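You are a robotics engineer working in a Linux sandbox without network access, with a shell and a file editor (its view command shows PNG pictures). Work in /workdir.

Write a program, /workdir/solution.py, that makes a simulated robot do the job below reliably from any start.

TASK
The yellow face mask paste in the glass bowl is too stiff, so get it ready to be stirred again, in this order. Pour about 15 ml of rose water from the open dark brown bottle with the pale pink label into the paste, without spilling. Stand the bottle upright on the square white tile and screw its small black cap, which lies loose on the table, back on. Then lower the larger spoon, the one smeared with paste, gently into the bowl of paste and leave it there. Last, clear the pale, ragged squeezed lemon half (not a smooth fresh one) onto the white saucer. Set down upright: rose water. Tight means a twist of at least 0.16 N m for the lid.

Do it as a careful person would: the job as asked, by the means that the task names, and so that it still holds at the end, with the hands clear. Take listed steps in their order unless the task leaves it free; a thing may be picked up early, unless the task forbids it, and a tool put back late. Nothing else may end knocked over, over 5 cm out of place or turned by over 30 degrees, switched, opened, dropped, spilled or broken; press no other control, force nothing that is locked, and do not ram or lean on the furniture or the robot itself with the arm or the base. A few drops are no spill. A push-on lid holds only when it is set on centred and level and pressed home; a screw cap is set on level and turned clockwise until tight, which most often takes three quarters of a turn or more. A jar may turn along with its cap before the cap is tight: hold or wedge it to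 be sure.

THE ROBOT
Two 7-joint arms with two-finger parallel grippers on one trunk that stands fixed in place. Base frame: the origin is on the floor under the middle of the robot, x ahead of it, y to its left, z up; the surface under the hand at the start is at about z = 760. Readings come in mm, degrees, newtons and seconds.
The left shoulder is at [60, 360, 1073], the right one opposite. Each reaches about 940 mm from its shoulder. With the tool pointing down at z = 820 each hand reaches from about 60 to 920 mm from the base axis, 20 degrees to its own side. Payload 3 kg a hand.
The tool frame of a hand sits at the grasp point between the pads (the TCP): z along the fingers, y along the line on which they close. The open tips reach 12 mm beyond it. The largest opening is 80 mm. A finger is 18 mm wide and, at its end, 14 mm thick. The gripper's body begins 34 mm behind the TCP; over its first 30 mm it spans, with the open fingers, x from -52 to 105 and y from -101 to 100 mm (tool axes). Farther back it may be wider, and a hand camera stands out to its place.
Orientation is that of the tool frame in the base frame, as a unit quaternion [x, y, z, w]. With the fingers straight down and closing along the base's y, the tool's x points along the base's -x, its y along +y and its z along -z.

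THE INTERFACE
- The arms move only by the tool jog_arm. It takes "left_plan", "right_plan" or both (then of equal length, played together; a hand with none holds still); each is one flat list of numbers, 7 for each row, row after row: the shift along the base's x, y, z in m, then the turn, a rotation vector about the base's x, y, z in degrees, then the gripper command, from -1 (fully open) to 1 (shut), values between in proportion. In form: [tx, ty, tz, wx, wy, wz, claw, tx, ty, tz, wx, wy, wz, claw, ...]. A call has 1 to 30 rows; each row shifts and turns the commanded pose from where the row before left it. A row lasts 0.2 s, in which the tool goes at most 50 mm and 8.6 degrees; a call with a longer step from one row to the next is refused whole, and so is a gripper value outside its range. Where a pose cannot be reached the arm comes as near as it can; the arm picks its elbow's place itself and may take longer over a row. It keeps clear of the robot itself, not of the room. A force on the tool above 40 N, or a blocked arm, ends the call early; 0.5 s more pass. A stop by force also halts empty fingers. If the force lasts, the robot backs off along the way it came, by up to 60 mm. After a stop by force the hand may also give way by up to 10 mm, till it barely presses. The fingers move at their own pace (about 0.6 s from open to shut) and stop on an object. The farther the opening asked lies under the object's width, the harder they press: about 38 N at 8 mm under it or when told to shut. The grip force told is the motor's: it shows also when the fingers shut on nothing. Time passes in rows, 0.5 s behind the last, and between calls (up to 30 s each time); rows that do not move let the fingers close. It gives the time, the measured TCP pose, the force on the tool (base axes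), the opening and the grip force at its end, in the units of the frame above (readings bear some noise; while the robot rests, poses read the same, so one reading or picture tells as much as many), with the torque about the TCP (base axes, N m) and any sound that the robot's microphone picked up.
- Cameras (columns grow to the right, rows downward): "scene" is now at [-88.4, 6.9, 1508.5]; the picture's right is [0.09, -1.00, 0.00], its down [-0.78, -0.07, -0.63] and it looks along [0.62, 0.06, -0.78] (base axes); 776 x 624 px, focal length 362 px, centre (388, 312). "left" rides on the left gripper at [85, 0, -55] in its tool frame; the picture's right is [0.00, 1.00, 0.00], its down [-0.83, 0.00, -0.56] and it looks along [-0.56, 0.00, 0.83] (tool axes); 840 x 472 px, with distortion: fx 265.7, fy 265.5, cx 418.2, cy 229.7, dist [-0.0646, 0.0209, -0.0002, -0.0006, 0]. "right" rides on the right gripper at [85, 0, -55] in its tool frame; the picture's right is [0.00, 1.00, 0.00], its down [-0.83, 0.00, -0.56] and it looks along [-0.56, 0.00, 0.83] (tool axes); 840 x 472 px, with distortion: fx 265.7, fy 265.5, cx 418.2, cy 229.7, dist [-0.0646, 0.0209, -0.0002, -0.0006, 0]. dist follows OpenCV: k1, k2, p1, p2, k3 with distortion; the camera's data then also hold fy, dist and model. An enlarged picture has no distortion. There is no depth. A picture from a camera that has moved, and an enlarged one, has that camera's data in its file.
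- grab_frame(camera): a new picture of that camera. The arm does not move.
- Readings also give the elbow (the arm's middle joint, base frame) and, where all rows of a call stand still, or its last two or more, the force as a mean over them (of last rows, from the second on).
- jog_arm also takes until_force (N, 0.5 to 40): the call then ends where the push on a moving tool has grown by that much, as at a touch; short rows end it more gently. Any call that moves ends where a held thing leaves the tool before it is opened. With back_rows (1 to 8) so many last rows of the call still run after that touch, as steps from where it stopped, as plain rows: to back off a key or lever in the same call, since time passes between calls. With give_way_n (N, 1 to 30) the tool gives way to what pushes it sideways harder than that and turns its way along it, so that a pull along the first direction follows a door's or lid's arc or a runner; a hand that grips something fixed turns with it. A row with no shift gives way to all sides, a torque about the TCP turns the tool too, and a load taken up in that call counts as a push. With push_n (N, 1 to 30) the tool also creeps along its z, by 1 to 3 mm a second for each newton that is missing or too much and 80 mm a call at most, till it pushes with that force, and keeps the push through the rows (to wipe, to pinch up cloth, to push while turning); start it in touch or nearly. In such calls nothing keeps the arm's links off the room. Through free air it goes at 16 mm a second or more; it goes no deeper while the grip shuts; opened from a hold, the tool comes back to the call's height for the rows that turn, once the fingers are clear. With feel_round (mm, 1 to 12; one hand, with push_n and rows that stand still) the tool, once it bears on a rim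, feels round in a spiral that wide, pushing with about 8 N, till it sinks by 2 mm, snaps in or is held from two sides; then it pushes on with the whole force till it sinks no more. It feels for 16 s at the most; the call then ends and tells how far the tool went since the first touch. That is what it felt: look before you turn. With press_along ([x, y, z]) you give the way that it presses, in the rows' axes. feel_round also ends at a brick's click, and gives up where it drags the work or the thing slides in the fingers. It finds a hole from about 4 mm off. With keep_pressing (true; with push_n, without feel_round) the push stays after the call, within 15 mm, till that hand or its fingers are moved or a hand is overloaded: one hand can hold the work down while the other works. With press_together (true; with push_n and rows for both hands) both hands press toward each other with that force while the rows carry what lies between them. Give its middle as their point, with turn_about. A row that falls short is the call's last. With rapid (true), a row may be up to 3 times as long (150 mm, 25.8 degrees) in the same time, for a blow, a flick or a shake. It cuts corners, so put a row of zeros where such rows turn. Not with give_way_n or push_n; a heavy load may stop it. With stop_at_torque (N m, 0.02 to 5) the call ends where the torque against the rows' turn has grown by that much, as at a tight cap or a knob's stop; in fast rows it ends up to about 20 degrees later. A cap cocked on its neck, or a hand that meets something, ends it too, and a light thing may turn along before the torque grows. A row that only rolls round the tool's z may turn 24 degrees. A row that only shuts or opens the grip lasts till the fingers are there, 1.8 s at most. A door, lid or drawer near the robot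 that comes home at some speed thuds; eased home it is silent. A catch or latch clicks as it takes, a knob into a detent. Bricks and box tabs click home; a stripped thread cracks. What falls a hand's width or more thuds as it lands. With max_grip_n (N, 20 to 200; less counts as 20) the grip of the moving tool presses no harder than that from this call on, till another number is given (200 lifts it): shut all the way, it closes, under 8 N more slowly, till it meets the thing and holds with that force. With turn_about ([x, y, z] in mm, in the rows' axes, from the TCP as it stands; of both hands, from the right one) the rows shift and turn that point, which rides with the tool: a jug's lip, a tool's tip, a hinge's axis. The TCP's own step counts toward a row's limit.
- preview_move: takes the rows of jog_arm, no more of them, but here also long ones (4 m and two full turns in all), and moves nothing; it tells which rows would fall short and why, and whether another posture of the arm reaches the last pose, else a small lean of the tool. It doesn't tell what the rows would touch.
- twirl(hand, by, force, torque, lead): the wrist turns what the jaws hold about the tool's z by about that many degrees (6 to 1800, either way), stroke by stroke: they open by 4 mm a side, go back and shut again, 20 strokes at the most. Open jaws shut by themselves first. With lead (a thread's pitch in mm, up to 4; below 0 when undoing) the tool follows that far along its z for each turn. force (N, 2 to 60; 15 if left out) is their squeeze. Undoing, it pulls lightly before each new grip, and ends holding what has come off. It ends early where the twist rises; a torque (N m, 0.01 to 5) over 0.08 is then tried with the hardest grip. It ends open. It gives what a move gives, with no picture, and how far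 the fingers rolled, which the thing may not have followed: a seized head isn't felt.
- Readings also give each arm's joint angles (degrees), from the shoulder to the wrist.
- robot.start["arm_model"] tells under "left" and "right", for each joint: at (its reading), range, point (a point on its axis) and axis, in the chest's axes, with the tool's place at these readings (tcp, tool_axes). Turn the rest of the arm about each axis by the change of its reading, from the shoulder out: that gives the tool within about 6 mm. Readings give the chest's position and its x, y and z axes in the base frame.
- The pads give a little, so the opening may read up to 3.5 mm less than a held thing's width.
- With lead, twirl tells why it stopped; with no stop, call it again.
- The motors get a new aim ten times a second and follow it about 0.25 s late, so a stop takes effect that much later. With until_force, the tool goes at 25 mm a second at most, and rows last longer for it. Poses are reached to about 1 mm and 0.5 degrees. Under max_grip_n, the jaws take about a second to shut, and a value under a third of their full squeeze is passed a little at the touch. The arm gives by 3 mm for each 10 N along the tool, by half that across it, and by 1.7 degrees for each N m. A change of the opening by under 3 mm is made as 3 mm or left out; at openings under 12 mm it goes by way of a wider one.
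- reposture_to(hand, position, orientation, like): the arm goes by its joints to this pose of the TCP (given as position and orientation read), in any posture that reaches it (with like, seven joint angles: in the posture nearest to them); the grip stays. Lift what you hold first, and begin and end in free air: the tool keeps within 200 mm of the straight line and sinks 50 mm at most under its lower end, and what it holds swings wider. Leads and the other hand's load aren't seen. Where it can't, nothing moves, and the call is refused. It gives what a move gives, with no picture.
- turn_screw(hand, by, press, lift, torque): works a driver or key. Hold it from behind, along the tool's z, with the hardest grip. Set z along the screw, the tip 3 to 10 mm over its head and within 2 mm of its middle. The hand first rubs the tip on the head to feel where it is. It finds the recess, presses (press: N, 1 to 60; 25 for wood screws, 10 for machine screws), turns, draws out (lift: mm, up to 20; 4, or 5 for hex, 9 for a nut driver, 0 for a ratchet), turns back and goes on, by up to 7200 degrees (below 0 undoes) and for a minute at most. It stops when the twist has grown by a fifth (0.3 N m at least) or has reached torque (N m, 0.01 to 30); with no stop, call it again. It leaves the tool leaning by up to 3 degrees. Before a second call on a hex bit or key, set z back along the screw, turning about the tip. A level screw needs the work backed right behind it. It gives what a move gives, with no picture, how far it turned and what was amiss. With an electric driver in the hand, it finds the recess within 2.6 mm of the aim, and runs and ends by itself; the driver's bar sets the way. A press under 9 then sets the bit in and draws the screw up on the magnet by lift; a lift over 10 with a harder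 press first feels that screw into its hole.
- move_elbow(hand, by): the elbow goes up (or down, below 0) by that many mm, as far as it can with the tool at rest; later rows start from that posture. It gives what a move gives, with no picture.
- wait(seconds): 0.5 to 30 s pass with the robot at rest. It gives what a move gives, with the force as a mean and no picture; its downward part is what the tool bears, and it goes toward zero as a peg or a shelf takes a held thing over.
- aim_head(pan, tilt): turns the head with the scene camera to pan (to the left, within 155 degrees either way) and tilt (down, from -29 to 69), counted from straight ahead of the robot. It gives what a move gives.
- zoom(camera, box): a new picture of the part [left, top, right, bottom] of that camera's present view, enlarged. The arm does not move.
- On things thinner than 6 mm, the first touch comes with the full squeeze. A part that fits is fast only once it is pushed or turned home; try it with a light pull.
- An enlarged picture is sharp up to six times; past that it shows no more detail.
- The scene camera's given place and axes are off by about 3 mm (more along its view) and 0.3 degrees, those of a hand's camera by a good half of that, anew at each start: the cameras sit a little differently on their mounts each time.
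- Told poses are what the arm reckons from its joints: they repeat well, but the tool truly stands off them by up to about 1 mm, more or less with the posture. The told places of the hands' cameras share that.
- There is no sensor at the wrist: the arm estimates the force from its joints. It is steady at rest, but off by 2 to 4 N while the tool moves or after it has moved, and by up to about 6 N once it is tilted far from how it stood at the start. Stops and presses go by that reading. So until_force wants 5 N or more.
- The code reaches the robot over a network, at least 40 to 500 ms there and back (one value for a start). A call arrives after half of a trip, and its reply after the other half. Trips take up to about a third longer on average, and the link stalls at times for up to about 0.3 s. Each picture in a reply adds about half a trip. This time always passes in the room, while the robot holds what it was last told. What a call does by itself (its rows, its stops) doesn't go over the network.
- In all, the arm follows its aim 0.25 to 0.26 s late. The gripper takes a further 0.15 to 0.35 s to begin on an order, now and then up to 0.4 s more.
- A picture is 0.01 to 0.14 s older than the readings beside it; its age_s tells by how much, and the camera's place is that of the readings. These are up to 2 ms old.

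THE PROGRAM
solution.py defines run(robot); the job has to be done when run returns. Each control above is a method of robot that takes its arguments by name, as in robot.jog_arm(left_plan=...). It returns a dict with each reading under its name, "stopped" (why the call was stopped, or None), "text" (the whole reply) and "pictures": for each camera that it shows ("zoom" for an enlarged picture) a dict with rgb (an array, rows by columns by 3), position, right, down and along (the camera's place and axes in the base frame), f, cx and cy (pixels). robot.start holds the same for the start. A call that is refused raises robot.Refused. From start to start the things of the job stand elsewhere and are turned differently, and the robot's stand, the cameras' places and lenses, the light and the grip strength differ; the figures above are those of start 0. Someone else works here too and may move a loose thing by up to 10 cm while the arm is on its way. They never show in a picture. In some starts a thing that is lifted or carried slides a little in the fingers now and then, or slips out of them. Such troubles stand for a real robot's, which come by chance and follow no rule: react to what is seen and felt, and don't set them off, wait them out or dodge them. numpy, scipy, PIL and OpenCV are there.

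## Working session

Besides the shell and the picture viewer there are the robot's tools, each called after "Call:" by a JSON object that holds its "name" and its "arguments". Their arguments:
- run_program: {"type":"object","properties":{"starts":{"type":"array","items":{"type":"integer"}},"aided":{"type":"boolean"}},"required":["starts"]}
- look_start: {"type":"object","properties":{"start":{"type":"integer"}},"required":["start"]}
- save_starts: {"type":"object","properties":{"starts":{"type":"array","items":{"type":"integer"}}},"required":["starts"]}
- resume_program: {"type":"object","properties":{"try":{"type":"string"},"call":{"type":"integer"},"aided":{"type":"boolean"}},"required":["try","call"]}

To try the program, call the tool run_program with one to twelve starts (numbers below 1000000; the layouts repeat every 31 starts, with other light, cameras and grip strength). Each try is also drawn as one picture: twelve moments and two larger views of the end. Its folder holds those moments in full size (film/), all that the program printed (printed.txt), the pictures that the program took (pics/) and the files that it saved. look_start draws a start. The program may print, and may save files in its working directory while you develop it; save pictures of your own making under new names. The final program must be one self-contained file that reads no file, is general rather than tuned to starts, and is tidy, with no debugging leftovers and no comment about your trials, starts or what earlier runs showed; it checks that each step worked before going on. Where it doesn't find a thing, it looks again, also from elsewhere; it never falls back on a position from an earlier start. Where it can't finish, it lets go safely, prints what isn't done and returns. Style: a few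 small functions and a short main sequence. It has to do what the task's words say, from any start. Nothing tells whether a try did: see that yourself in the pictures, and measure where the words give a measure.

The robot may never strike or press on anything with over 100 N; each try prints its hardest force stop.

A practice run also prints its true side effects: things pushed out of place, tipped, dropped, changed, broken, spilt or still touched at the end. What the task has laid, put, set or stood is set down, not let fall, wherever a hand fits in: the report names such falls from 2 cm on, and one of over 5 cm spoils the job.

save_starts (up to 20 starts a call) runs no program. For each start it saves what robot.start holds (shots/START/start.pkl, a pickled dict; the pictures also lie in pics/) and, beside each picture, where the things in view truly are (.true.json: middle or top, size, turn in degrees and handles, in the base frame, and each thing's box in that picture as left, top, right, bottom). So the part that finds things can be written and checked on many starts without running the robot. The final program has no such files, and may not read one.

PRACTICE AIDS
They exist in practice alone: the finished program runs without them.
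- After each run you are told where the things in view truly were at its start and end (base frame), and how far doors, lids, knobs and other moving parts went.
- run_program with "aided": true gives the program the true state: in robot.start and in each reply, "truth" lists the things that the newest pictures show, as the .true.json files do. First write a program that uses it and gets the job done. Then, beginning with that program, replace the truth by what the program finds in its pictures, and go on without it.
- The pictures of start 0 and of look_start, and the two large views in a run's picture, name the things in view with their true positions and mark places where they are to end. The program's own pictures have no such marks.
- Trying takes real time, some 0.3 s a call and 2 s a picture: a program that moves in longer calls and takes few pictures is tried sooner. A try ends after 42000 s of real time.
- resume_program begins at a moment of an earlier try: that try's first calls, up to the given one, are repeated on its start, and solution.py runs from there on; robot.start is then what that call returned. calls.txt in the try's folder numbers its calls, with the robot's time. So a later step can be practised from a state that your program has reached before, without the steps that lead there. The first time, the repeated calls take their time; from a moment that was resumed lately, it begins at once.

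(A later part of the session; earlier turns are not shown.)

Call:
{"name": "run_program", "arguments": {"starts": [1000,1001,1002,1003,1004,1005,1006,1007,1015,1020]}}

```text
start 1000: the program ran to its end; ended at 463 s after 307 calls; force stops 0; side effects: none; picture: runs/038_start1000/film.png
truly, at the start (base frame, mm): rose water bottle middle [589.0, -31.0, 811.0], turned -142.0 degrees; glass mixing bowl middle [830.0, -14.0, 784.0], turned -128.0 degrees; white test tile middle [467.0, -246.0, 763.0], turned 138.0 degrees; dessert spoon middle [373.0, 185.0, 767.0], turned -172.0 degrees; squeezed lemon half middle [568.0, 125.0, 775.0]; saucer middle [753.0, 207.0, 770.0], turned 67.0 degrees; fresh lemon half middle [735.0, -355.0, 774.0]; empty glass bowl middle [575.0, 475.0, 784.0], turned 90.0 degrees; fresh lemon half middle [756.0, -445.0, 773.0]; lid middle [390.0, 10.0, 770.0], turned 90.0 degrees; dial middle [415.0, 485.0, 808.0], turned to 0.0 degrees (shut 0.0, open 355.0); teaspoon middle [435.0, -435.0, 767.0], turned 98.0 degrees; kitchen timer middle [415.0, 485.0, 777.0], turned 70.0 degrees; lemon juicer middle [560.0, -550.0, 797.0], turned 120.0 degrees
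truly, at the end (base frame, mm): rose water bottle middle [465.0, -244.0, 818.0], turned -107.0 degrees; glass mixing bowl middle [830.0, -14.0, 784.0], turned -128.0 degrees; white test tile middle [467.0, -246.0, 763.0], turned 138.0 degrees; dessert spoon middle [793.0, 18.0, 803.0], turned -40.0 degrees; squeezed lemon half middle [750.0, 204.0, 779.0]; saucer middle [753.0, 207.0, 770.0], turned 67.0 degrees; lid middle [305.0, -455.0, 841.0], turned 110.0 degrees; lid middle [310.0, -575.0, 852.0], turned 125.0 degrees; dial middle [415.0, 485.0, 808.0], turned to 0.0 degrees (shut 0.0, open 355.0); lid middle [425.0, -585.0, 829.0], turned 130.0 degrees; lid middle [465.0, -244.0, 863.0], turned 134.0 degrees; cornflour tub middle [305.0, -455.0, 801.0], turned 110.0 degrees; kitchen timer middle [415.0, 485.0, 777.0], turned 70.0 degrees; teaspoon middle [435.0, -435.0, 767.0], turned 98.0 degrees; lid middle [565.0, 600.0, 842.0], turned 90.0 degrees; honey jar middle [310.0, -575.0, 808.0], turned 125.0 degrees
truly, parts that move: dial turns from 0 (shut) to 355 (open) degrees: 0 at the start, 0 to 0 on the way, 0 at the end; kitchen scale tare button slides from 0 (shut) to 2 (open) mm: -0 at the start, -0 to -0 on the way, -0 at the end
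Trying to lay the spoon in the bowl: the spoon seems to have been moved
Done.

start 1001: the program ran to its end; ended at 530 s after 269 calls; force stops 0; side effects: none; picture: runs/038_start1001/film.png
truly, at the start (base frame, mm): rose water bottle middle [557.0, -31.0, 811.0], turned -62.0 degrees; glass mixing bowl middle [852.0, -106.0, 784.0], turned -126.0 degrees; white test tile middle [475.0, -225.0, 763.0], turned 71.0 degrees; dessert spoon middle [433.0, 155.0, 767.0], turned -142.0 degrees; squeezed lemon half middle [618.0, 75.0, 775.0]; saucer middle [668.0, 268.0, 770.0], turned -10.0 degrees; empty glass bowl middle [625.0, 425.0, 784.0], turned 90.0 degrees; dial middle [465.0, 435.0, 808.0], turned to 0.0 degrees (shut 0.0, open 355.0); kitchen timer middle [465.0, 435.0, 777.0], turned 70.0 degrees; lid middle [440.0, -40.0, 770.0], turned 90.0 degrees; lid middle [615.0, 550.0, 842.0], turned 90.0 degrees; teaspoon middle [485.0, -485.0, 767.0], turned 98.0 degrees; small glass jar middle [615.0, 550.0, 803.0], turned 90.0 degrees; lid middle [355.0, -505.0, 841.0], turned 110.0 degrees; fresh lemon half middle [785.0, -405.0, 774.0]; cornflour tub middle [355.0, -505.0, 801.0], turned 110.0 degrees
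truly, at the end (base frame, mm): rose water bottle middle [475.0, -226.0, 818.0], turned -84.0 degrees; glass mixing bowl middle [852.0, -106.0, 784.0], turned -126.0 degrees; white test tile middle [475.0, -225.0, 763.0], turned 71.0 degrees; dessert spoon middle [815.0, -74.0, 803.0], turned -40.0 degrees; squeezed lemon half middle [669.0, 267.0, 779.0]; saucer middle [668.0, 269.0, 770.0], turned -10.0 degrees; lid middle [355.0, -505.0, 841.0], turned 110.0 degrees; dial middle [465.0, 435.0, 808.0], turned to 0.0 degrees (shut 0.0, open 355.0); lid middle [360.0, -625.0, 852.0], turned 125.0 degrees; cornflour tub middle [355.0, -505.0, 801.0], turned 110.0 degrees; lid middle [475.0, -226.0, 863.0], turned 168.0 degrees; kitchen timer middle [465.0, 435.0, 777.0], turned 70.0 degrees; lid middle [475.0, -635.0, 829.0], turned 130.0 degrees; teaspoon middle [485.0, -485.0, 767.0], turned 98.0 degrees; lid middle [615.0, 550.0, 842.0], turned 90.0 degrees; honey jar middle [360.0, -625.0, 808.0], turned 125.0 degrees
truly, parts that move: dial turns from 0 (shut) to 355 (open) degrees: 0 at the start, 0 to 0 on the way, 0 at the end; kitchen scale tare button slides from 0 (shut) to 2 (open) mm: -0 at the start, -0 to -0 on the way, -0 at the end
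Done.

start 1002: the program ran to its end; ended at 424 s after 265 calls; force stops 0; side effects: none; picture: runs/038_start1002/film.png
truly, at the start (base frame, mm): rose water bottle middle [789.0, -266.0, 811.0], turned 94.0 degrees; glass mixing bowl middle [658.0, -287.0, 784.0], turned -80.0 degrees; white test tile middle [495.0, -322.0, 763.0], turned -6.0 degrees; dessert spoon middle [507.0, -2.0, 767.0], turned 145.0 degrees; squeezed lemon half middle [718.0, -25.0, 775.0]; saucer middle [736.0, 158.0, 770.0], turned -156.0 degrees; lid middle [455.0, -605.0, 841.0], turned 110.0 degrees; dial middle [565.0, 335.0, 808.0], turned to 0.0 degrees (shut 0.0, open 355.0); kitchen timer middle [565.0, 335.0, 777.0], turned 70.0 degrees; cornflour tub middle [455.0, -605.0, 801.0], turned 110.0 degrees; teaspoon middle [585.0, -585.0, 767.0], turned 98.0 degrees; lid middle [540.0, -140.0, 770.0], turned 90.0 degrees; lid middle [460.0, -725.0, 852.0], turned 125.0 degrees; empty glass bowl middle [725.0, 325.0, 784.0], turned 90.0 degrees; lid middle [575.0, -735.0, 829.0], turned 130.0 degrees; honey jar middle [460.0, -725.0, 808.0], turned 125.0 degrees
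truly, at the end (base frame, mm): rose water bottle middle [496.0, -324.0, 818.0], turned 86.0 degrees; glass mixing bowl middle [658.0, -287.0, 784.0], turned -80.0 degrees; white test tile middle [495.0, -322.0, 763.0], turned -6.0 degrees; dessert spoon middle [706.0, -295.0, 803.0], turned 171.0 degrees; squeezed lemon half middle [734.0, 162.0, 779.0]; saucer middle [736.0, 158.0, 770.0], turned -156.0 degrees; lid middle [496.0, -324.0, 863.0], turned 150.0 degrees; lid middle [455.0, -605.0, 841.0], turned 110.0 degrees; cornflour tub middle [455.0, -605.0, 801.0], turned 110.0 degrees; dial middle [565.0, 335.0, 808.0], turned to 0.0 degrees (shut 0.0, open 355.0); kitchen scale middle [515.0, 485.0, 769.0], turned 90.0 degrees; lid middle [460.0, -725.0, 852.0], turned 125.0 degrees; kitchen timer middle [565.0, 335.0, 777.0], turned 70.0 degrees; kitchen scale tare button middle [601.0, 540.0, 779.0], slid to -0.0 (shut 0.0, open 2.0); teaspoon middle [585.0, -585.0, 767.0], turned 98.0 degrees; lid middle [715.0, 450.0, 842.0], turned 90.0 degrees
truly, parts that move: dial turns from 0 (shut) to 355 (open) degrees: 0 at the start, 0 to 0 on the way, 0 at the end; kitchen scale tare button slides from 0 (shut) to 2 (open) mm: -0 at the start, -0 to -0 on the way, -0 at the end
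Done.

start 1003: the program ran to its end; ended at 491 s after 319 calls; force stops 0; side effects: none; picture: runs/038_start1003/film.png
truly, at the start (base frame, mm): rose water bottle middle [374.0, -246.0, 811.0], turned -125.0 degrees; glass mixing bowl middle [758.0, -163.0, 784.0], turned -123.0 degrees; white test tile middle [343.0, -118.0, 763.0], turned 6.0 degrees; dessert spoon middle [474.0, 294.0, 767.0], turned -171.0 degrees; squeezed lemon half middle [568.0, 125.0, 775.0]; saucer middle [771.0, 237.0, 770.0], turned 98.0 degrees; teaspoon middle [435.0, -435.0, 767.0], turned 98.0 degrees; lid middle [305.0, -455.0, 841.0], turned 110.0 degrees; cornflour tub middle [305.0, -455.0, 801.0], turned 110.0 degrees; lid middle [390.0, 10.0, 770.0], turned 90.0 degrees; fresh lemon half middle [735.0, -355.0, 774.0]; empty glass bowl middle [575.0, 475.0, 784.0], turned 90.0 degrees; lid middle [425.0, -585.0, 829.0], turned 130.0 degrees; dial middle [415.0, 485.0, 808.0], turned to 0.0 degrees (shut 0.0, open 355.0); lid middle [310.0, -575.0, 852.0], turned 125.0 degrees; lemon juicer middle [560.0, -550.0, 797.0], turned 120.0 degrees
truly, at the end (base frame, mm): rose water bottle middle [345.0, -119.0, 818.0], turned -92.0 degrees; glass mixing bowl middle [758.0, -163.0, 784.0], turned -123.0 degrees; white test tile middle [343.0, -118.0, 763.0], turned 6.0 degrees; dessert spoon middle [710.0, -155.0, 803.0], turned -9.0 degrees; squeezed lemon half middle [772.0, 240.0, 779.0]; saucer middle [771.0, 237.0, 770.0], turned 98.0 degrees; lid middle [305.0, -455.0, 841.0], turned 110.0 degrees; lid middle [310.0, -575.0, 852.0], turned 125.0 degrees; dial middle [415.0, 485.0, 808.0], turned to 0.0 degrees (shut 0.0, open 355.0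); lid middle [425.0, -585.0, 829.0], turned 130.0 degrees; cornflour tub middle [305.0, -455.0, 801.0], turned 110.0 degrees; kitchen timer middle [415.0, 485.0, 777.0], turned 70.0 degrees; teaspoon middle [435.0, -435.0, 767.0], turned 98.0 degrees; lid middle [565.0, 600.0, 842.0], turned 90.0 degrees; honey jar middle [310.0, -575.0, 808.0], turned 125.0 degrees; turmeric jar middle [425.0, -585.0, 796.0], turned 130.0 degrees
truly, parts that move: dial turns from 0 (shut) to 355 (open) degrees: 0 at the start, 0 to 0 on the way, 0 at the end; kitchen scale tare button slides from 0 (shut) to 2 (open) mm: -0 at the start, -0 to -0 on the way, -0 at the end
Trying to screw the cap on: the bottle does not sit right in the fingers
Done.

start 1004: the program ran to its end; ended at 594 s after 302 calls; force stops 0; side effects: none; picture: runs/038_start1004/film.png
truly, at the start (base frame, mm): rose water bottle middle [718.0, -142.0, 811.0], turned -77.0 degrees; glass mixing bowl middle [822.0, -74.0, 784.0], turned -171.0 degrees; white test tile middle [636.0, -45.0, 763.0], turned -170.0 degrees; dessert spoon middle [423.0, 257.0, 767.0], turned 121.0 degrees; squeezed lemon half middle [668.0, 125.0, 775.0]; saucer middle [890.0, 276.0, 770.0], turned 117.0 degrees; dial middle [515.0, 485.0, 808.0], turned to 0.0 degrees (shut 0.0, open 355.0); lid middle [405.0, -455.0, 841.0], turned 110.0 degrees; teaspoon middle [535.0, -435.0, 767.0], turned 98.0 degrees; empty glass bowl middle [675.0, 475.0, 784.0], turned 90.0 degrees; kitchen timer middle [515.0, 485.0, 777.0], turned 70.0 degrees; lid middle [490.0, 10.0, 770.0], turned 90.0 degrees; cornflour tub middle [405.0, -455.0, 801.0], turned 110.0 degrees; lid middle [665.0, 600.0, 842.0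], turned 90.0 degrees; lid middle [410.0, -575.0, 852.0], turned 125.0 degrees; lid middle [525.0, -585.0, 829.0], turned 130.0 degrees
truly, at the end (base frame, mm): rose water bottle middle [636.0, -45.0, 818.0], turned -72.0 degrees; glass mixing bowl middle [822.0, -74.0, 784.0], turned -171.0 degrees; white test tile middle [636.0, -45.0, 763.0], turned -170.0 degrees; dessert spoon middle [776.0, -58.0, 803.0], turned -20.0 degrees; squeezed lemon half middle [880.0, 273.0, 779.0]; saucer middle [888.0, 276.0, 770.0], turned 116.0 degrees; lid middle [405.0, -455.0, 841.0], turned 110.0 degrees; lid middle [410.0, -575.0, 852.0], turned 125.0 degrees; cornflour tub middle [405.0, -455.0, 801.0], turned 110.0 degrees; dial middle [515.0, 485.0, 808.0], turned to 0.0 degrees (shut 0.0, open 355.0); lid middle [525.0, -585.0, 829.0], turned 130.0 degrees; honey jar middle [410.0, -575.0, 808.0], turned 125.0 degrees; kitchen timer middle [515.0, 485.0, 777.0], turned 70.0 degrees; teaspoon middle [535.0, -435.0, 767.0], turned 98.0 degrees; turmeric jar middle [525.0, -585.0, 796.0], turned 130.0 degrees; kitchen scale middle [465.0, 635.0, 769.0], turned 90.0 degrees
truly, parts that move: dial turns from 0 (shut) to 355 (open) degrees: 0 at the start, 0 to 0 on the way, 0 at the end
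Done.

start 1005: the program ran to its end; ended at 488 s after 297 calls; force stops 0; side effects: none; picture: runs/038_start1005/film.png
truly, at the start (base frame, mm): rose water bottle middle [655.0, -112.0, 811.0], turned -118.0 degrees; glass mixing bowl middle [583.0, 106.0, 784.0], turned 90.0 degrees; white test tile middle [533.0, -128.0, 763.0], turned -38.0 degrees; dessert spoon middle [545.0, 301.0, 767.0], turned -54.0 degrees; squeezed lemon half middle [718.0, 126.0, 775.0]; saucer middle [877.0, 80.0, 770.0], turned -98.0 degrees; lid middle [455.0, -455.0, 841.0], turned 110.0 degrees; teaspoon middle [585.0, -435.0, 767.0], turned 98.0 degrees; cornflour tub middle [455.0, -455.0, 801.0], turned 110.0 degrees; dial middle [565.0, 485.0, 808.0], turned to 0.0 degrees (shut 0.0, open 355.0); kitchen timer middle [565.0, 485.0, 777.0], turned 70.0 degrees; lid middle [540.0, 10.0, 770.0], turned 90.0 degrees; lid middle [575.0, -585.0, 829.0], turned 130.0 degrees; lid middle [460.0, -575.0, 852.0], turned 125.0 degrees; lemon juicer middle [710.0, -550.0, 797.0], turned 120.0 degrees; fresh lemon half middle [885.0, -355.0, 774.0]
truly, at the end (base frame, mm): rose water bottle middle [536.0, -128.0, 818.0], turned -104.0 degrees; glass mixing bowl middle [583.0, 106.0, 784.0], turned 90.0 degrees; white test tile middle [533.0, -128.0, 763.0], turned -38.0 degrees; dessert spoon middle [591.0, 154.0, 803.0], turned -100.0 degrees; squeezed lemon half middle [866.0, 79.0, 779.0]; saucer middle [875.0, 78.0, 770.0], turned -97.0 degrees; lid middle [455.0, -455.0, 841.0], turned 110.0 degrees; lid middle [460.0, -575.0, 852.0], turned 125.0 degrees; cornflour tub middle [455.0, -455.0, 801.0], turned 110.0 degrees; honey jar middle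 [460.0, -575.0, 808.0], turned 125.0 degrees; dial middle [565.0, 485.0, 808.0], turned to 0.0 degrees (shut 0.0, open 355.0); lid middle [575.0, -585.0, 829.0], turned 130.0 degrees; kitchen timer middle [565.0, 485.0, 777.0], turned 70.0 degrees; teaspoon middle [585.0, -435.0, 767.0], turned 98.0 degrees; turmeric jar middle [575.0, -585.0, 796.0], turned 130.0 degrees; kitchen scale middle [515.0, 635.0, 769.0], turned 90.0 degrees
truly, parts that move: dial turns from 0 (shut) to 355 (open) degrees: 0 at the start, 0 to 0 on the way, 0 at the end
Trying to lay the spoon in the bowl: the spoon seems to have been moved
Done.

start 1006: the program ran to its end; ended at 439 s after 274 calls; force stops 0; side effects: none; picture: runs/038_start1006/film.png
truly, at the start (base frame, mm): rose water bottle middle [479.0, -176.0, 811.0], turned 162.0 degrees; glass mixing bowl middle [625.0, -88.0, 784.0], turned 17.0 degrees; white test tile middle [369.0, -153.0, 763.0], turned -90.0 degrees; dessert spoon middle [412.0, 160.0, 767.0], turned 179.0 degrees; squeezed lemon half middle [568.0, 125.0, 775.0]; saucer middle [756.0, 130.0, 770.0], turned 151.0 degrees; lid middle [390.0, 10.0, 770.0], turned 90.0 degrees; teaspoon middle [435.0, -435.0, 767.0], turned 98.0 degrees; fresh lemon half middle [735.0, -355.0, 774.0]; lid middle [305.0, -455.0, 841.0], turned 110.0 degrees; cornflour tub middle [305.0, -455.0, 801.0], turned 110.0 degrees
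truly, at the end (base frame, mm): rose water bottle middle [369.0, -153.0, 818.0], turned 173.0 degrees; glass mixing bowl middle [625.0, -88.0, 784.0], turned 17.0 degrees; white test tile middle [369.0, -153.0, 763.0], turned -90.0 degrees; dessert spoon middle [583.0, -62.0, 803.0], turned -29.0 degrees; squeezed lemon half middle [754.0, 130.0, 779.0]; saucer middle [758.0, 130.0, 770.0], turned 152.0 degrees; lid middle [305.0, -455.0, 841.0], turned 110.0 degrees; lid middle [310.0, -575.0, 852.0], turned 125.0 degrees; dial middle [415.0, 485.0, 808.0], turned to 0.0 degrees (shut 0.0, open 355.0); lid middle [425.0, -585.0, 829.0], turned 130.0 degrees; cornflour tub middle [305.0, -455.0, 801.0], turned 110.0 degrees; kitchen timer middle [415.0, 485.0, 777.0], turned 70.0 degrees; teaspoon middle [435.0, -435.0, 767.0], turned 98.0 degrees; lid middle [565.0, 600.0, 842.0], turned 90.0 degrees; honey jar middle [310.0, -575.0, 808.0], turned 125.0 degrees; turmeric jar middle [425.0, -585.0, 796.0], turned 130.0 degrees
truly, parts that move: dial turns from 0 (shut) to 355 (open) degrees: 0 at the start, 0 to 0 on the way, 0 at the end; kitchen scale tare button slides from 0 (shut) to 2 (open) mm: -0 at the start, -0 to -0 on the way, -0 at the end
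Done.

start 1007: the program ran to its end; ended at 491 s after 274 calls; force stops 0; side effects: none; picture: runs/038_start1007/film.png
truly, at the start (base frame, mm): rose water bottle middle [431.0, -128.0, 811.0], turned 102.0 degrees; glass mixing bowl middle [812.0, -84.0, 784.0], turned 22.0 degrees; white test tile middle [658.0, -213.0, 763.0], turned -76.0 degrees; dessert spoon middle [489.0, 281.0, 767.0], turned -143.0 degrees; squeezed lemon half middle [618.0, 75.0, 775.0]; saucer middle [710.0, 251.0, 770.0], turned 69.0 degrees; empty glass bowl middle [625.0, 425.0, 784.0], turned 90.0 degrees; dial middle [465.0, 435.0, 808.0], turned to 0.0 degrees (shut 0.0, open 355.0); kitchen timer middle [465.0, 435.0, 777.0], turned 70.0 degrees; lid middle [355.0, -505.0, 841.0], turned 110.0 degrees; teaspoon middle [485.0, -485.0, 767.0], turned 98.0 degrees; lid middle [615.0, 550.0, 842.0], turned 90.0 degrees; lid middle [440.0, -40.0, 770.0], turned 90.0 degrees
truly, at the end (base frame, mm): rose water bottle middle [657.0, -215.0, 818.0], turned 85.0 degrees; glass mixing bowl middle [812.0, -84.0, 784.0], turned 22.0 degrees; white test tile middle [658.0, -213.0, 763.0], turned -76.0 degrees; dessert spoon middle [857.0, -66.0, 802.0], turned -159.0 degrees; squeezed lemon half middle [712.0, 251.0, 779.0]; saucer middle [709.0, 252.0, 770.0], turned 69.0 degrees; lid middle [355.0, -505.0, 841.0], turned 110.0 degrees; dial middle [465.0, 435.0, 808.0], turned to 0.0 degrees (shut 0.0, open 355.0); lid middle [360.0, -625.0, 852.0], turned 125.0 degrees; cornflour tub middle [355.0, -505.0, 801.0], turned 110.0 degrees; kitchen timer middle [465.0, 435.0, 777.0], turned 70.0 degrees; lid middle [475.0, -635.0, 829.0], turned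 130.0 degrees; teaspoon middle [485.0, -485.0, 767.0], turned 98.0 degrees; lid middle [615.0, 550.0, 842.0], turned 90.0 degrees; honey jar middle [360.0, -625.0, 808.0], turned 125.0 degrees; kitchen scale middle [415.0, 585.0, 769.0], turned 90.0 degrees
truly, parts that move: dial turns from 0 (shut) to 355 (open) degrees: 0 at the start, 0 to 0 on the way, 0 at the end; kitchen scale tare button slides from 0 (shut) to 2 (open) mm: -0 at the start, -0 to -0 on the way, -0 at the end
Done.

start 1015: the program ran to its end; ended at 434 s after 275 calls; force stops 0; side effects: none; picture: runs/038_start1015/film.png
truly, at the start (base frame, mm): rose water bottle middle [782.0, -244.0, 811.0], turned 168.0 degrees; glass mixing bowl middle [890.0, -108.0, 784.0], turned 101.0 degrees; white test tile middle [577.0, -199.0, 763.0], turned -39.0 degrees; dessert spoon middle [527.0, 173.0, 767.0], turned 8.0 degrees; squeezed lemon half middle [718.0, 75.0, 775.0]; saucer middle [911.0, 164.0, 770.0], turned 6.0 degrees; lid middle [455.0, -505.0, 841.0], turned 110.0 degrees; cornflour tub middle [455.0, -505.0, 801.0], turned 110.0 degrees; teaspoon middle [585.0, -485.0, 767.0], turned 98.0 degrees; lid middle [460.0, -625.0, 852.0], turned 125.0 degrees; dial middle [565.0, 435.0, 808.0], turned to 0.0 degrees (shut 0.0, open 355.0); lid middle [575.0, -635.0, 829.0], turned 130.0 degrees; kitchen timer middle [565.0, 435.0, 777.0], turned 70.0 degrees; honey jar middle [460.0, -625.0, 808.0], turned 125.0 degrees; lid middle [540.0, -40.0, 770.0], turned 90.0 degrees; empty glass bowl middle [725.0, 425.0, 784.0], turned 90.0 degrees
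truly, at the end (base frame, mm): rose water bottle middle [579.0, -200.0, 818.0], turned 146.0 degrees; glass mixing bowl middle [890.0, -108.0, 784.0], turned 101.0 degrees; white test tile middle [577.0, -199.0, 763.0], turned -39.0 degrees; dessert spoon middle [842.0, -98.0, 803.0], turned -10.0 degrees; squeezed lemon half middle [898.0, 166.0, 779.0]; saucer middle [909.0, 165.0, 770.0], turned 6.0 degrees; lid middle [455.0, -505.0, 841.0], turned 110.0 degrees; lid middle [460.0, -625.0, 852.0], turned 125.0 degrees; cornflour tub middle [455.0, -505.0, 801.0], turned 110.0 degrees; dial middle [565.0, 435.0, 808.0], turned to 0.0 degrees (shut 0.0, open 355.0); honey jar middle [460.0, -625.0, 808.0], turned 125.0 degrees; kitchen timer middle [565.0, 435.0, 777.0], turned 70.0 degrees; lid middle [575.0, -635.0, 829.0], turned 130.0 degrees; lid middle [579.0, -200.0, 863.0], turned 144.0 degrees; kitchen scale middle [515.0, 585.0, 769.0], turned 90.0 degrees; teaspoon middle [585.0, -485.0, 767.0], turned 98.0 degrees
truly, parts that move: dial turns from 0 (shut) to 355 (open) degrees: 0 at the start, 0 to 0 on the way, 0 at the end; kitchen scale tare button slides from 0 (shut) to 2 (open) mm: -0 at the start, -0 to -0 on the way, -0 at the end
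Done.

start 1020: the program ran to its end; ended at 472 s after 300 calls; force stops 0; side effects: none; picture: runs/038_start1020/film.png
truly, at the start (base frame, mm): rose water bottle middle [731.0, -128.0, 811.0], turned -5.0 degrees; glass mixing bowl middle [826.0, -197.0, 784.0], turned -93.0 degrees; white test tile middle [479.0, -354.0, 763.0], turned 69.0 degrees; dessert spoon middle [439.0, 103.0, 767.0], turned 123.0 degrees; squeezed lemon half middle [668.0, -25.0, 775.0]; saucer middle [885.0, 9.0, 770.0], turned 178.0 degrees; dial middle [515.0, 335.0, 808.0], turned to 0.0 degrees (shut 0.0, open 355.0); empty glass bowl middle [675.0, 325.0, 784.0], turned 90.0 degrees; lid middle [490.0, -140.0, 770.0], turned 90.0 degrees; kitchen timer middle [515.0, 335.0, 777.0], turned 70.0 degrees; lid middle [665.0, 450.0, 842.0], turned 90.0 degrees; teaspoon middle [535.0, -585.0, 767.0], turned 98.0 degrees; lid middle [405.0, -605.0, 841.0], turned 110.0 degrees; small glass jar middle [665.0, 450.0, 803.0], turned 90.0 degrees; cornflour tub middle [405.0, -605.0, 801.0], turned 110.0 degrees; fresh lemon half middle [835.0, -505.0, 774.0]
truly, at the end (base frame, mm): rose water bottle middle [481.0, -354.0, 818.0], turned -55.0 degrees; glass mixing bowl middle [826.0, -197.0, 784.0], turned -92.0 degrees; white test tile middle [479.0, -354.0, 763.0], turned 68.0 degrees; dessert spoon middle [826.0, -246.0, 803.0], turned 90.0 degrees; squeezed lemon half middle [870.0, 13.0, 779.0]; saucer middle [884.0, 9.0, 770.0], turned 178.0 degrees; lid middle [481.0, -354.0, 863.0], turned 142.0 degrees; lid middle [405.0, -605.0, 841.0], turned 110.0 degrees; dial middle [515.0, 335.0, 808.0], turned to 0.0 degrees (shut 0.0, open 355.0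); kitchen scale middle [465.0, 485.0, 769.0], turned 90.0 degrees; cornflour tub middle [405.0, -605.0, 801.0], turned 110.0 degrees; kitchen timer middle [515.0, 335.0, 777.0], turned 70.0 degrees; lid middle [665.0, 450.0, 842.0], turned 90.0 degrees; kitchen scale tare button middle [551.0, 540.0, 779.0], slid to -0.0 (shut 0.0, open 2.0); lid middle [410.0, -725.0, 852.0], turned 125.0 degrees; teaspoon middle [535.0, -585.0, 767.0], turned 98.0 degrees
truly, parts that move: dial turns from 0 (shut) to 355 (open) degrees: 0 at the start, 0 to 0 on the way, 0 at the end; kitchen scale tare button slides from 0 (shut) to 2 (open) mm: -0 at the start, -0 to -0 on the way, -0 at the end
Trying to lay the spoon in the bowl: the right arm has stopped in row 15 (right hand): the held thing left the tool; the commanded pose is now the measured one
Done.
```

```bash
cd /workdir && ls && cat build.sh && wc -l src/*.py solution.py && head -40 src/a_motion.py && python dev/unused.py
```

```text
__pycache__
build.sh
dev
log.txt
m1.png
m2.png
m3.png
pics
runs
shots
solution.py
src
src_026
src_035
src_036
src_038
start0
#!/bin/bash
cd /workdir; cat src/a_motion.py src/b_vision.py src/c_rig.py src/d_steps.py "$@" > solution.py; python -m py_compile solution.py && wc -l solution.py
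   290 src/a_motion.py
   302 src/b_vision.py
   176 src/c_rig.py
   517 src/d_steps.py
  1285 solution.py
  2570 total
"""Pours rose water into the paste, caps the bottle on the tile, lays the spoon in the bowl and clears the lemon.

Lengths are in mm and angles in degrees, in the base frame. A pose is (position, rotation matrix).
"""
from collections import namedtuple
from itertools import product

import cv2
import numpy as np
from scipy import ndimage, optimize
from scipy.spatial.transform import Rotation

TABLE = 760.0
UP = np.array([0.0, 0.0, 1.0])
MIDDLE = np.array([640.0, 0.0, TABLE])
SAFE = TABLE + 200
OPEN = 80.0


class Trouble(Exception):
    """A step cannot be finished."""


class Blocked(Trouble):
    """No hand has a free way to do what is asked."""


# ---------------------------------------------------------------- geometry

def unit(v):
    return v / np.linalg.norm(v)


def heading(yaw):
    return np.array([np.cos(np.radians(yaw)), np.sin(np.radians(yaw)), 0.0])


def bearing(v):
    return np.degrees(np.arctan2(v[1], v[0]))

unused import optimize
longest line 153 over 140: 12 longest function 21
[' open(']
```

```bash
cd /workdir && ls runs | tail -30 && cat runs/038*1003*/printed.txt
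```

```text
035_start142
035_start143
035_start144
035_start145
035_start146
035_start149
035_start151
035_start153
035_start154
036_start140
036_start146
036_start150
037_start155
037_start156
037_start157
037_start158
037_start159
037_start160
037_start161
037_start162
038_start1000
038_start1001
038_start1002
038_start1003
038_start1004
038_start1005
038_start1006
038_start1007
038_start1015
038_start1020
Trying to screw the cap on: the bottle does not sit right in the fingers
Done.
```

```bash
cd /workdir && cat src/a_motion.py | sed -n 40,290p
```

```text
def wrapped(angle):
    return (angle + 180) % 360 - 180


def at(point, z):
    return np.array([point[0], point[1], z], float)


def apart(a, b):
    return float(np.hypot(a[0] - b[0], a[1] - b[1]))


def spin(axis, angle):
    return Rotation.from_rotvec(np.asarray(axis) * angle, degrees=True).as_matrix()


def tip(yaw, angle):
    """The turn that leans an upright thing toward yaw."""
    return spin(heading(yaw + 90), angle)


def aim(yaw, pitch):
    """Fingers toward yaw and pitched down, jaws level, the camera on the upper side."""
    return tip(yaw, pitch) @ np.column_stack([UP, heading(yaw - 90), heading(yaw)])


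def shifted(pose, shift):
    return pose[0] + shift, pose[1]


def backed(pose, distance):
    return shifted(pose, -distance * pose[1][:, 2])


def turned(pose, rotation, pivot):
    return pivot + rotation @ (pose[0] - pivot), rotation @ pose[1]


def raised(pose):
    return at(pose[0], max(pose[0][2], SAFE)), pose[1]


def difference(a, b):
    """The shift and the turn that lead from one pose to another."""
    return b[0] - a[0], Rotation.from_matrix(b[1] @ a[1].T).as_rotvec(degrees=True)


def balls(radius, *corners, step=20):
    """Spheres (x, y, z, radius) along the line between two corners."""
    a, b = np.array(corners[0], float), np.array(corners[-1], float)
    return [(*p, radius) for p in np.linspace(a, b, int(np.linalg.norm(b - a) / step) + 1)]


HAND = np.array(balls(19, (0, -84, -52), (0, 84, -52), step=14) + balls(25, (0, -76, -80), (0, 76, -80))
                + balls(22, (-36, 0, -64)) + balls(22, (93, 0, -66)) + balls(14, (35, 0, -92), (60, 0, -84))
                + balls(22, (0, -70, -125), (0, 70, -125), step=35) + balls(47, (0, 0, -140), (0, 0, -230), step=45))


def fingers(opening, with_bottle):
    pairs = [(0, s * (opening / 2 + y), z, r) for s in (1, -1) for y, z, r in ((7, 2, 10), (9, -11, 11), (14, -24, 13))]
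    return np.array(pairs + [(-30, 0, 12, 20) if with_bottle else pairs[0]])


# ---------------------------------------------------------------- arms

Load = namedtuple('Load', 'name sight origin width')


class Arm:
    """Moves one arm, and foresees with its joint model where the links would go."""

    def __init__(self, rig, side):
        start = rig.robot.start
        model, chest, axes = start['arm_model'][side], np.array(start['chest position']), np.array(start['chest axes'])
        self.rig, self.side, self.opening, self.load = rig, side, OPEN, None
        self.zero, self.limits = np.radians(model['at']), np.radians(model['range'])
        self.points, self.axes = np.array(model['point']) @ axes + chest, np.array(model['axis']) @ axes
        self.axes /= np.linalg.norm(self.axes, axis=1, keepdims=True)
        self.tool = np.array(model['tcp']) @ axes + chest, (np.array(model['tool_axes']) @ axes).T
        self.sign = 1 if side == 'left' else -1
        self.home, self.posture = (np.array([400.0, 440.0 * self.sign, 1120.0]), aim(180 - 25 * self.sign, 90)), None
        self.camera_error = mounting_error(reframed(start['pictures'][side], *self.pose))

    def read(self, name):
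        return np.array(self.rig.state[f'{self.side}_{name}'], float)

    @property
    def pose(self):
        return self.read('position'), Rotation.from_quat(self.read('orientation')).as_matrix()

    @property
    def joints(self):
        return np.radians(self.read('joint angles'))

    @property
    def width(self):
        return float(self.read('width'))

    @property
    def other(self):
        return self.rig.left if self is self.rig.right else self.rig.right

    @property
    def has_bottle(self):
        return self.load is not None and self.load.name == 'bottle'

    def rows(self, route, speed, swing):
        """Rows that go straight from pose to pose, by at most speed mm and swing degrees each."""
        rows = []
        for shift, turn in map(difference, [self.pose, *route], route):
            count = int(max(np.linalg.norm(shift) / speed, np.linalg.norm(turn) / swing)) + 1
            rows += [[*shift / count / 1000, *turn / count, 1 - 2 * self.opening / OPEN]] * count
        return rows

    def play(self, rows, control='jog_arm', **options):
        return self.rig.call(control, **{self.side + '_plan': np.ravel(rows).tolist()}, **options)

    def move(self, *route, speed=35, swing=7):
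        """Goes along a route and makes sure of the arrival."""
        rows = self.rows(route, speed, swing)
        for i in range(0, len(rows), 30):
            if self.play(rows[i:i + 30])['stopped']:
                raise Trouble(f'the {self.side} arm has {self.rig.state["stopped"]}')
        shift, turn = difference(self.pose, route[-1])
        if np.linalg.norm(shift) > 6 or np.linalg.norm(turn) > 4:
            raise Trouble(f'the {self.side} hand fell short of its aim')

    def go(self, pose, **pace):
        self.move(*self.way(pose), **pace)

    def go_home(self):
        """Moves out of the scene camera's view, and into a posture that leaves all joints room."""
        if np.linalg.norm(self.pose[0] - self.home[0]) > 5:
            self.move(raised(self.pose))
            if self.posture is None or self.load or self.foresee([[self.home]], self.rig.posts(), self.width, self.other.posture)[0] > 0.2:
                self.go(self.home, speed=45, swing=8)
        if self.posture is None:
            self.posture = self.joints
        if not self.load and (np.abs(self.joints - self.posture).max() > 0.6 or np.linalg.norm(self.pose[0] - self.home[0]) > 20):
            self.rig.call('reposture_to', hand=self.side, position=self.home[0].tolist(),
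                          orientation=Rotation.from_matrix(self.home[1]).as_quat().tolist(), like=np.degrees(self.posture).tolist())

    def touch_down(self, pose):
        """Lowers the hand slowly to a pose just under it, and stops where it bears on something."""
        for _ in range(2):
            self.play(self.rows([shifted(pose, -3 * UP)], 3, 2)[:30], until_force=5)
            if self.pose[0][2] < pose[0][2] + 3:
                return

    def rest(self, rows=1, **options):
        return self.play(self.rows([self.pose], 1, 1) * rows, **options)

    def open(self, opening):
        self.opening, self.load = min(opening, OPEN), None
        self.rest()

    def shut(self, grip):
        """Closes the jaws on a thing of known width."""
        before, self.opening = self.opening, 0.0
        self.rest(max_grip_n=grip.force)
        if not grip.narrowest < self.width < grip.widest:
            self.open(before)
            raise Trouble(f'the {self.side} hand has missed its grip')

    def winding(self, pose):
        """The hand's turn about the vertical, counted on the side that the wrist can turn to."""
        m = pose[1] @ aim(0, 90).T
        middle = bearing(pose[0] - self.points[0]) + 180 - 33 * self.sign
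        return middle + wrapped(bearing([m[0, 0] + m[1, 1], m[1, 0] - m[0, 1]]) - middle)

    def way(self, goal, start=None):
        """Poses that lead over everything on the table to a goal. A wide turn is made at middle reach with the fingers down."""
        a, b = raised(start or self.pose), raised(goal)
        yaws = np.linspace(self.winding(a), self.winding(b), 3)
        if self.has_bottle or np.ptp(yaws) < 45:
            return [a, a, b, b, b, goal]
        spots = np.linspace(a[0], b[0], 5)[1:4]
        outward = (spots - self.points[0]) * (1, 1, 0)
        reach = np.linalg.norm(outward, axis=1, keepdims=True)
        spots += outward * (reach.clip(380, 680) / reach - 1)
        return [a, *((spot, aim(yaw, 90)) for spot, yaw in zip(spots, yaws)), b, goal]

    def forward(self, q):
        """Tool position, tool axes, joint points and joint axes for each row of joint angles."""
        turns = Rotation.from_rotvec(((q - self.zero)[..., None] * self.axes).reshape(-1, 3)).as_matrix().reshape(-1, 7, 3, 3)
        rot, shift, points, axes = np.tile(np.eye(3), (len(q), 1, 1)), np.zeros((len(q), 3)), [], []
        for i in range(7):
            points.append(rot @ self.points[i] + shift)
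            axes.append(rot @ self.axes[i])
            rot = rot @ turns[:, i]
            shift = points[-1] - rot @ self.points[i]
        return rot @ self.tool[0] + shift, rot @ self.tool[1], np.stack(points, 1), np.stack(axes, 1)

    def solve(self, q, position, rotation):
        """Least-motion joint angles for nearby poses, and by how far each is missed."""
        for _ in range(4):
            p, r, points, axes = self.forward(q)
            error = np.hstack([(position - p) / 300, Rotation.from_matrix(rotation @ r.mT).as_rotvec()])
            jacobian = np.concatenate([np.cross(axes, p[:, None] - points) / 300, axes], 2)
            step = (jacobian @ np.linalg.solve(jacobian.mT @ jacobian + 1e-3 * np.eye(6), error[..., None]))[..., 0]
            q = np.clip(q + np.clip(step, -0.4, 0.4), *self.limits.T)
        return q, 300 * np.linalg.norm(error, axis=1)

    def body(self, q, opening):
        """Spheres that cover fingers, hand, wrist and forearm, for each row of joint angles."""
        p, r, points, _ = self.forward(q)
        parts = np.vstack([fingers(opening, self.has_bottle), HAND])
        forearm = [points[:, 4] + (points[:, 3] - points[:, 4]) * k for k in np.linspace(0, 1, 7)]
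        centres = np.concatenate([p[:, None] + parts[:, :3] @ r.mT, np.stack(forearm, 1)], 1)
        return centres, np.r_[parts[:, 3], np.full(7, 62.0)]

    def foresee(self, routes, posts, opening, partner=None):
        """Rates routes of equally many poses, and tells the joint angles at their ends.

        The rating is 1 with ample margin to joint limits, table, posts and the other arm (at the partner angles, if given), and below 0 if blocked.
        """
        q = np.tile(self.joints, (len(routes), 1))
        p, r = self.forward(q)[:2]
        others, radii = self.other.body(np.atleast_2d(self.other.joints if partner is None else partner), self.other.width)
        rating, padded = np.ones(len(routes)), radii + 20 * (radii > 40)
        for poses in zip(*(self.way(route[0]) + route[1:] for route in routes)):
            shift = np.array([pose[0] for pose in poses]) - p
            turn = Rotation.from_matrix(np.array([pose[1] for pose in poses]) @ r.mT).as_rotvec()
            count = int(max(np.linalg.norm(shift, axis=1).max() / 50, np.linalg.norm(turn, axis=1).max() / 0.25)) + 1
            for _ in range(count):
                p, r = p + shift / count, Rotation.from_rotvec(turn / count).as_matrix() @ r
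                q, miss = self.solve(q, p, r)
                centres, radii = self.body(q, opening)
                free = np.minimum(q - self.limits[:, 0], self.limits[:, 1] - q).min(1)
                gaps = np.linalg.norm(centres[:, :, None] - others[:, None], axis=3) - padded - padded[:, None]
                rating = np.min([rating, np.degrees(np.minimum(free, q[:, 3] - 0.7)) / 20, 1.5 - miss / 2,
                                 room(centres, radii, posts) / 20, gaps.min((1, 2)) / 10], 0)
        return rating, q

    def reaches(self, route):
        rows = self.rows(self.way(route[0]) + route[1:], 1000, 170)
        return 'fall short' not in self.play(rows[:30], 'preview_move')['text']


def room(centres, radii, posts):
    """The least gap of each set of spheres to the table (fingers apart) and to posts (x, y, radius, top)."""
    gaps = np.where(np.arange(len(radii)) < 7, 99, 2 * (centres[..., 2] - radii - TABLE))
    x, y, radius, top = np.array([*posts, (0, 0, 0, 0)], np.float32).T
    low = centres[..., 2] - radii < top.max() + 20
    near, size = centres[low].astype(np.float32), np.broadcast_to(radii, low.shape)[low]
    beside, above = np.hypot(near[:, :1] - x, near[:, 1:2] - y) - radius, near[:, 2:] - top
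    distance = np.hypot(np.maximum(beside, 0), np.maximum(above, 0)) + np.minimum(np.maximum(beside, above), 0)
    gaps[low] = np.minimum(gaps[low], distance.min(1) - size)
    return gaps.min(1)
```

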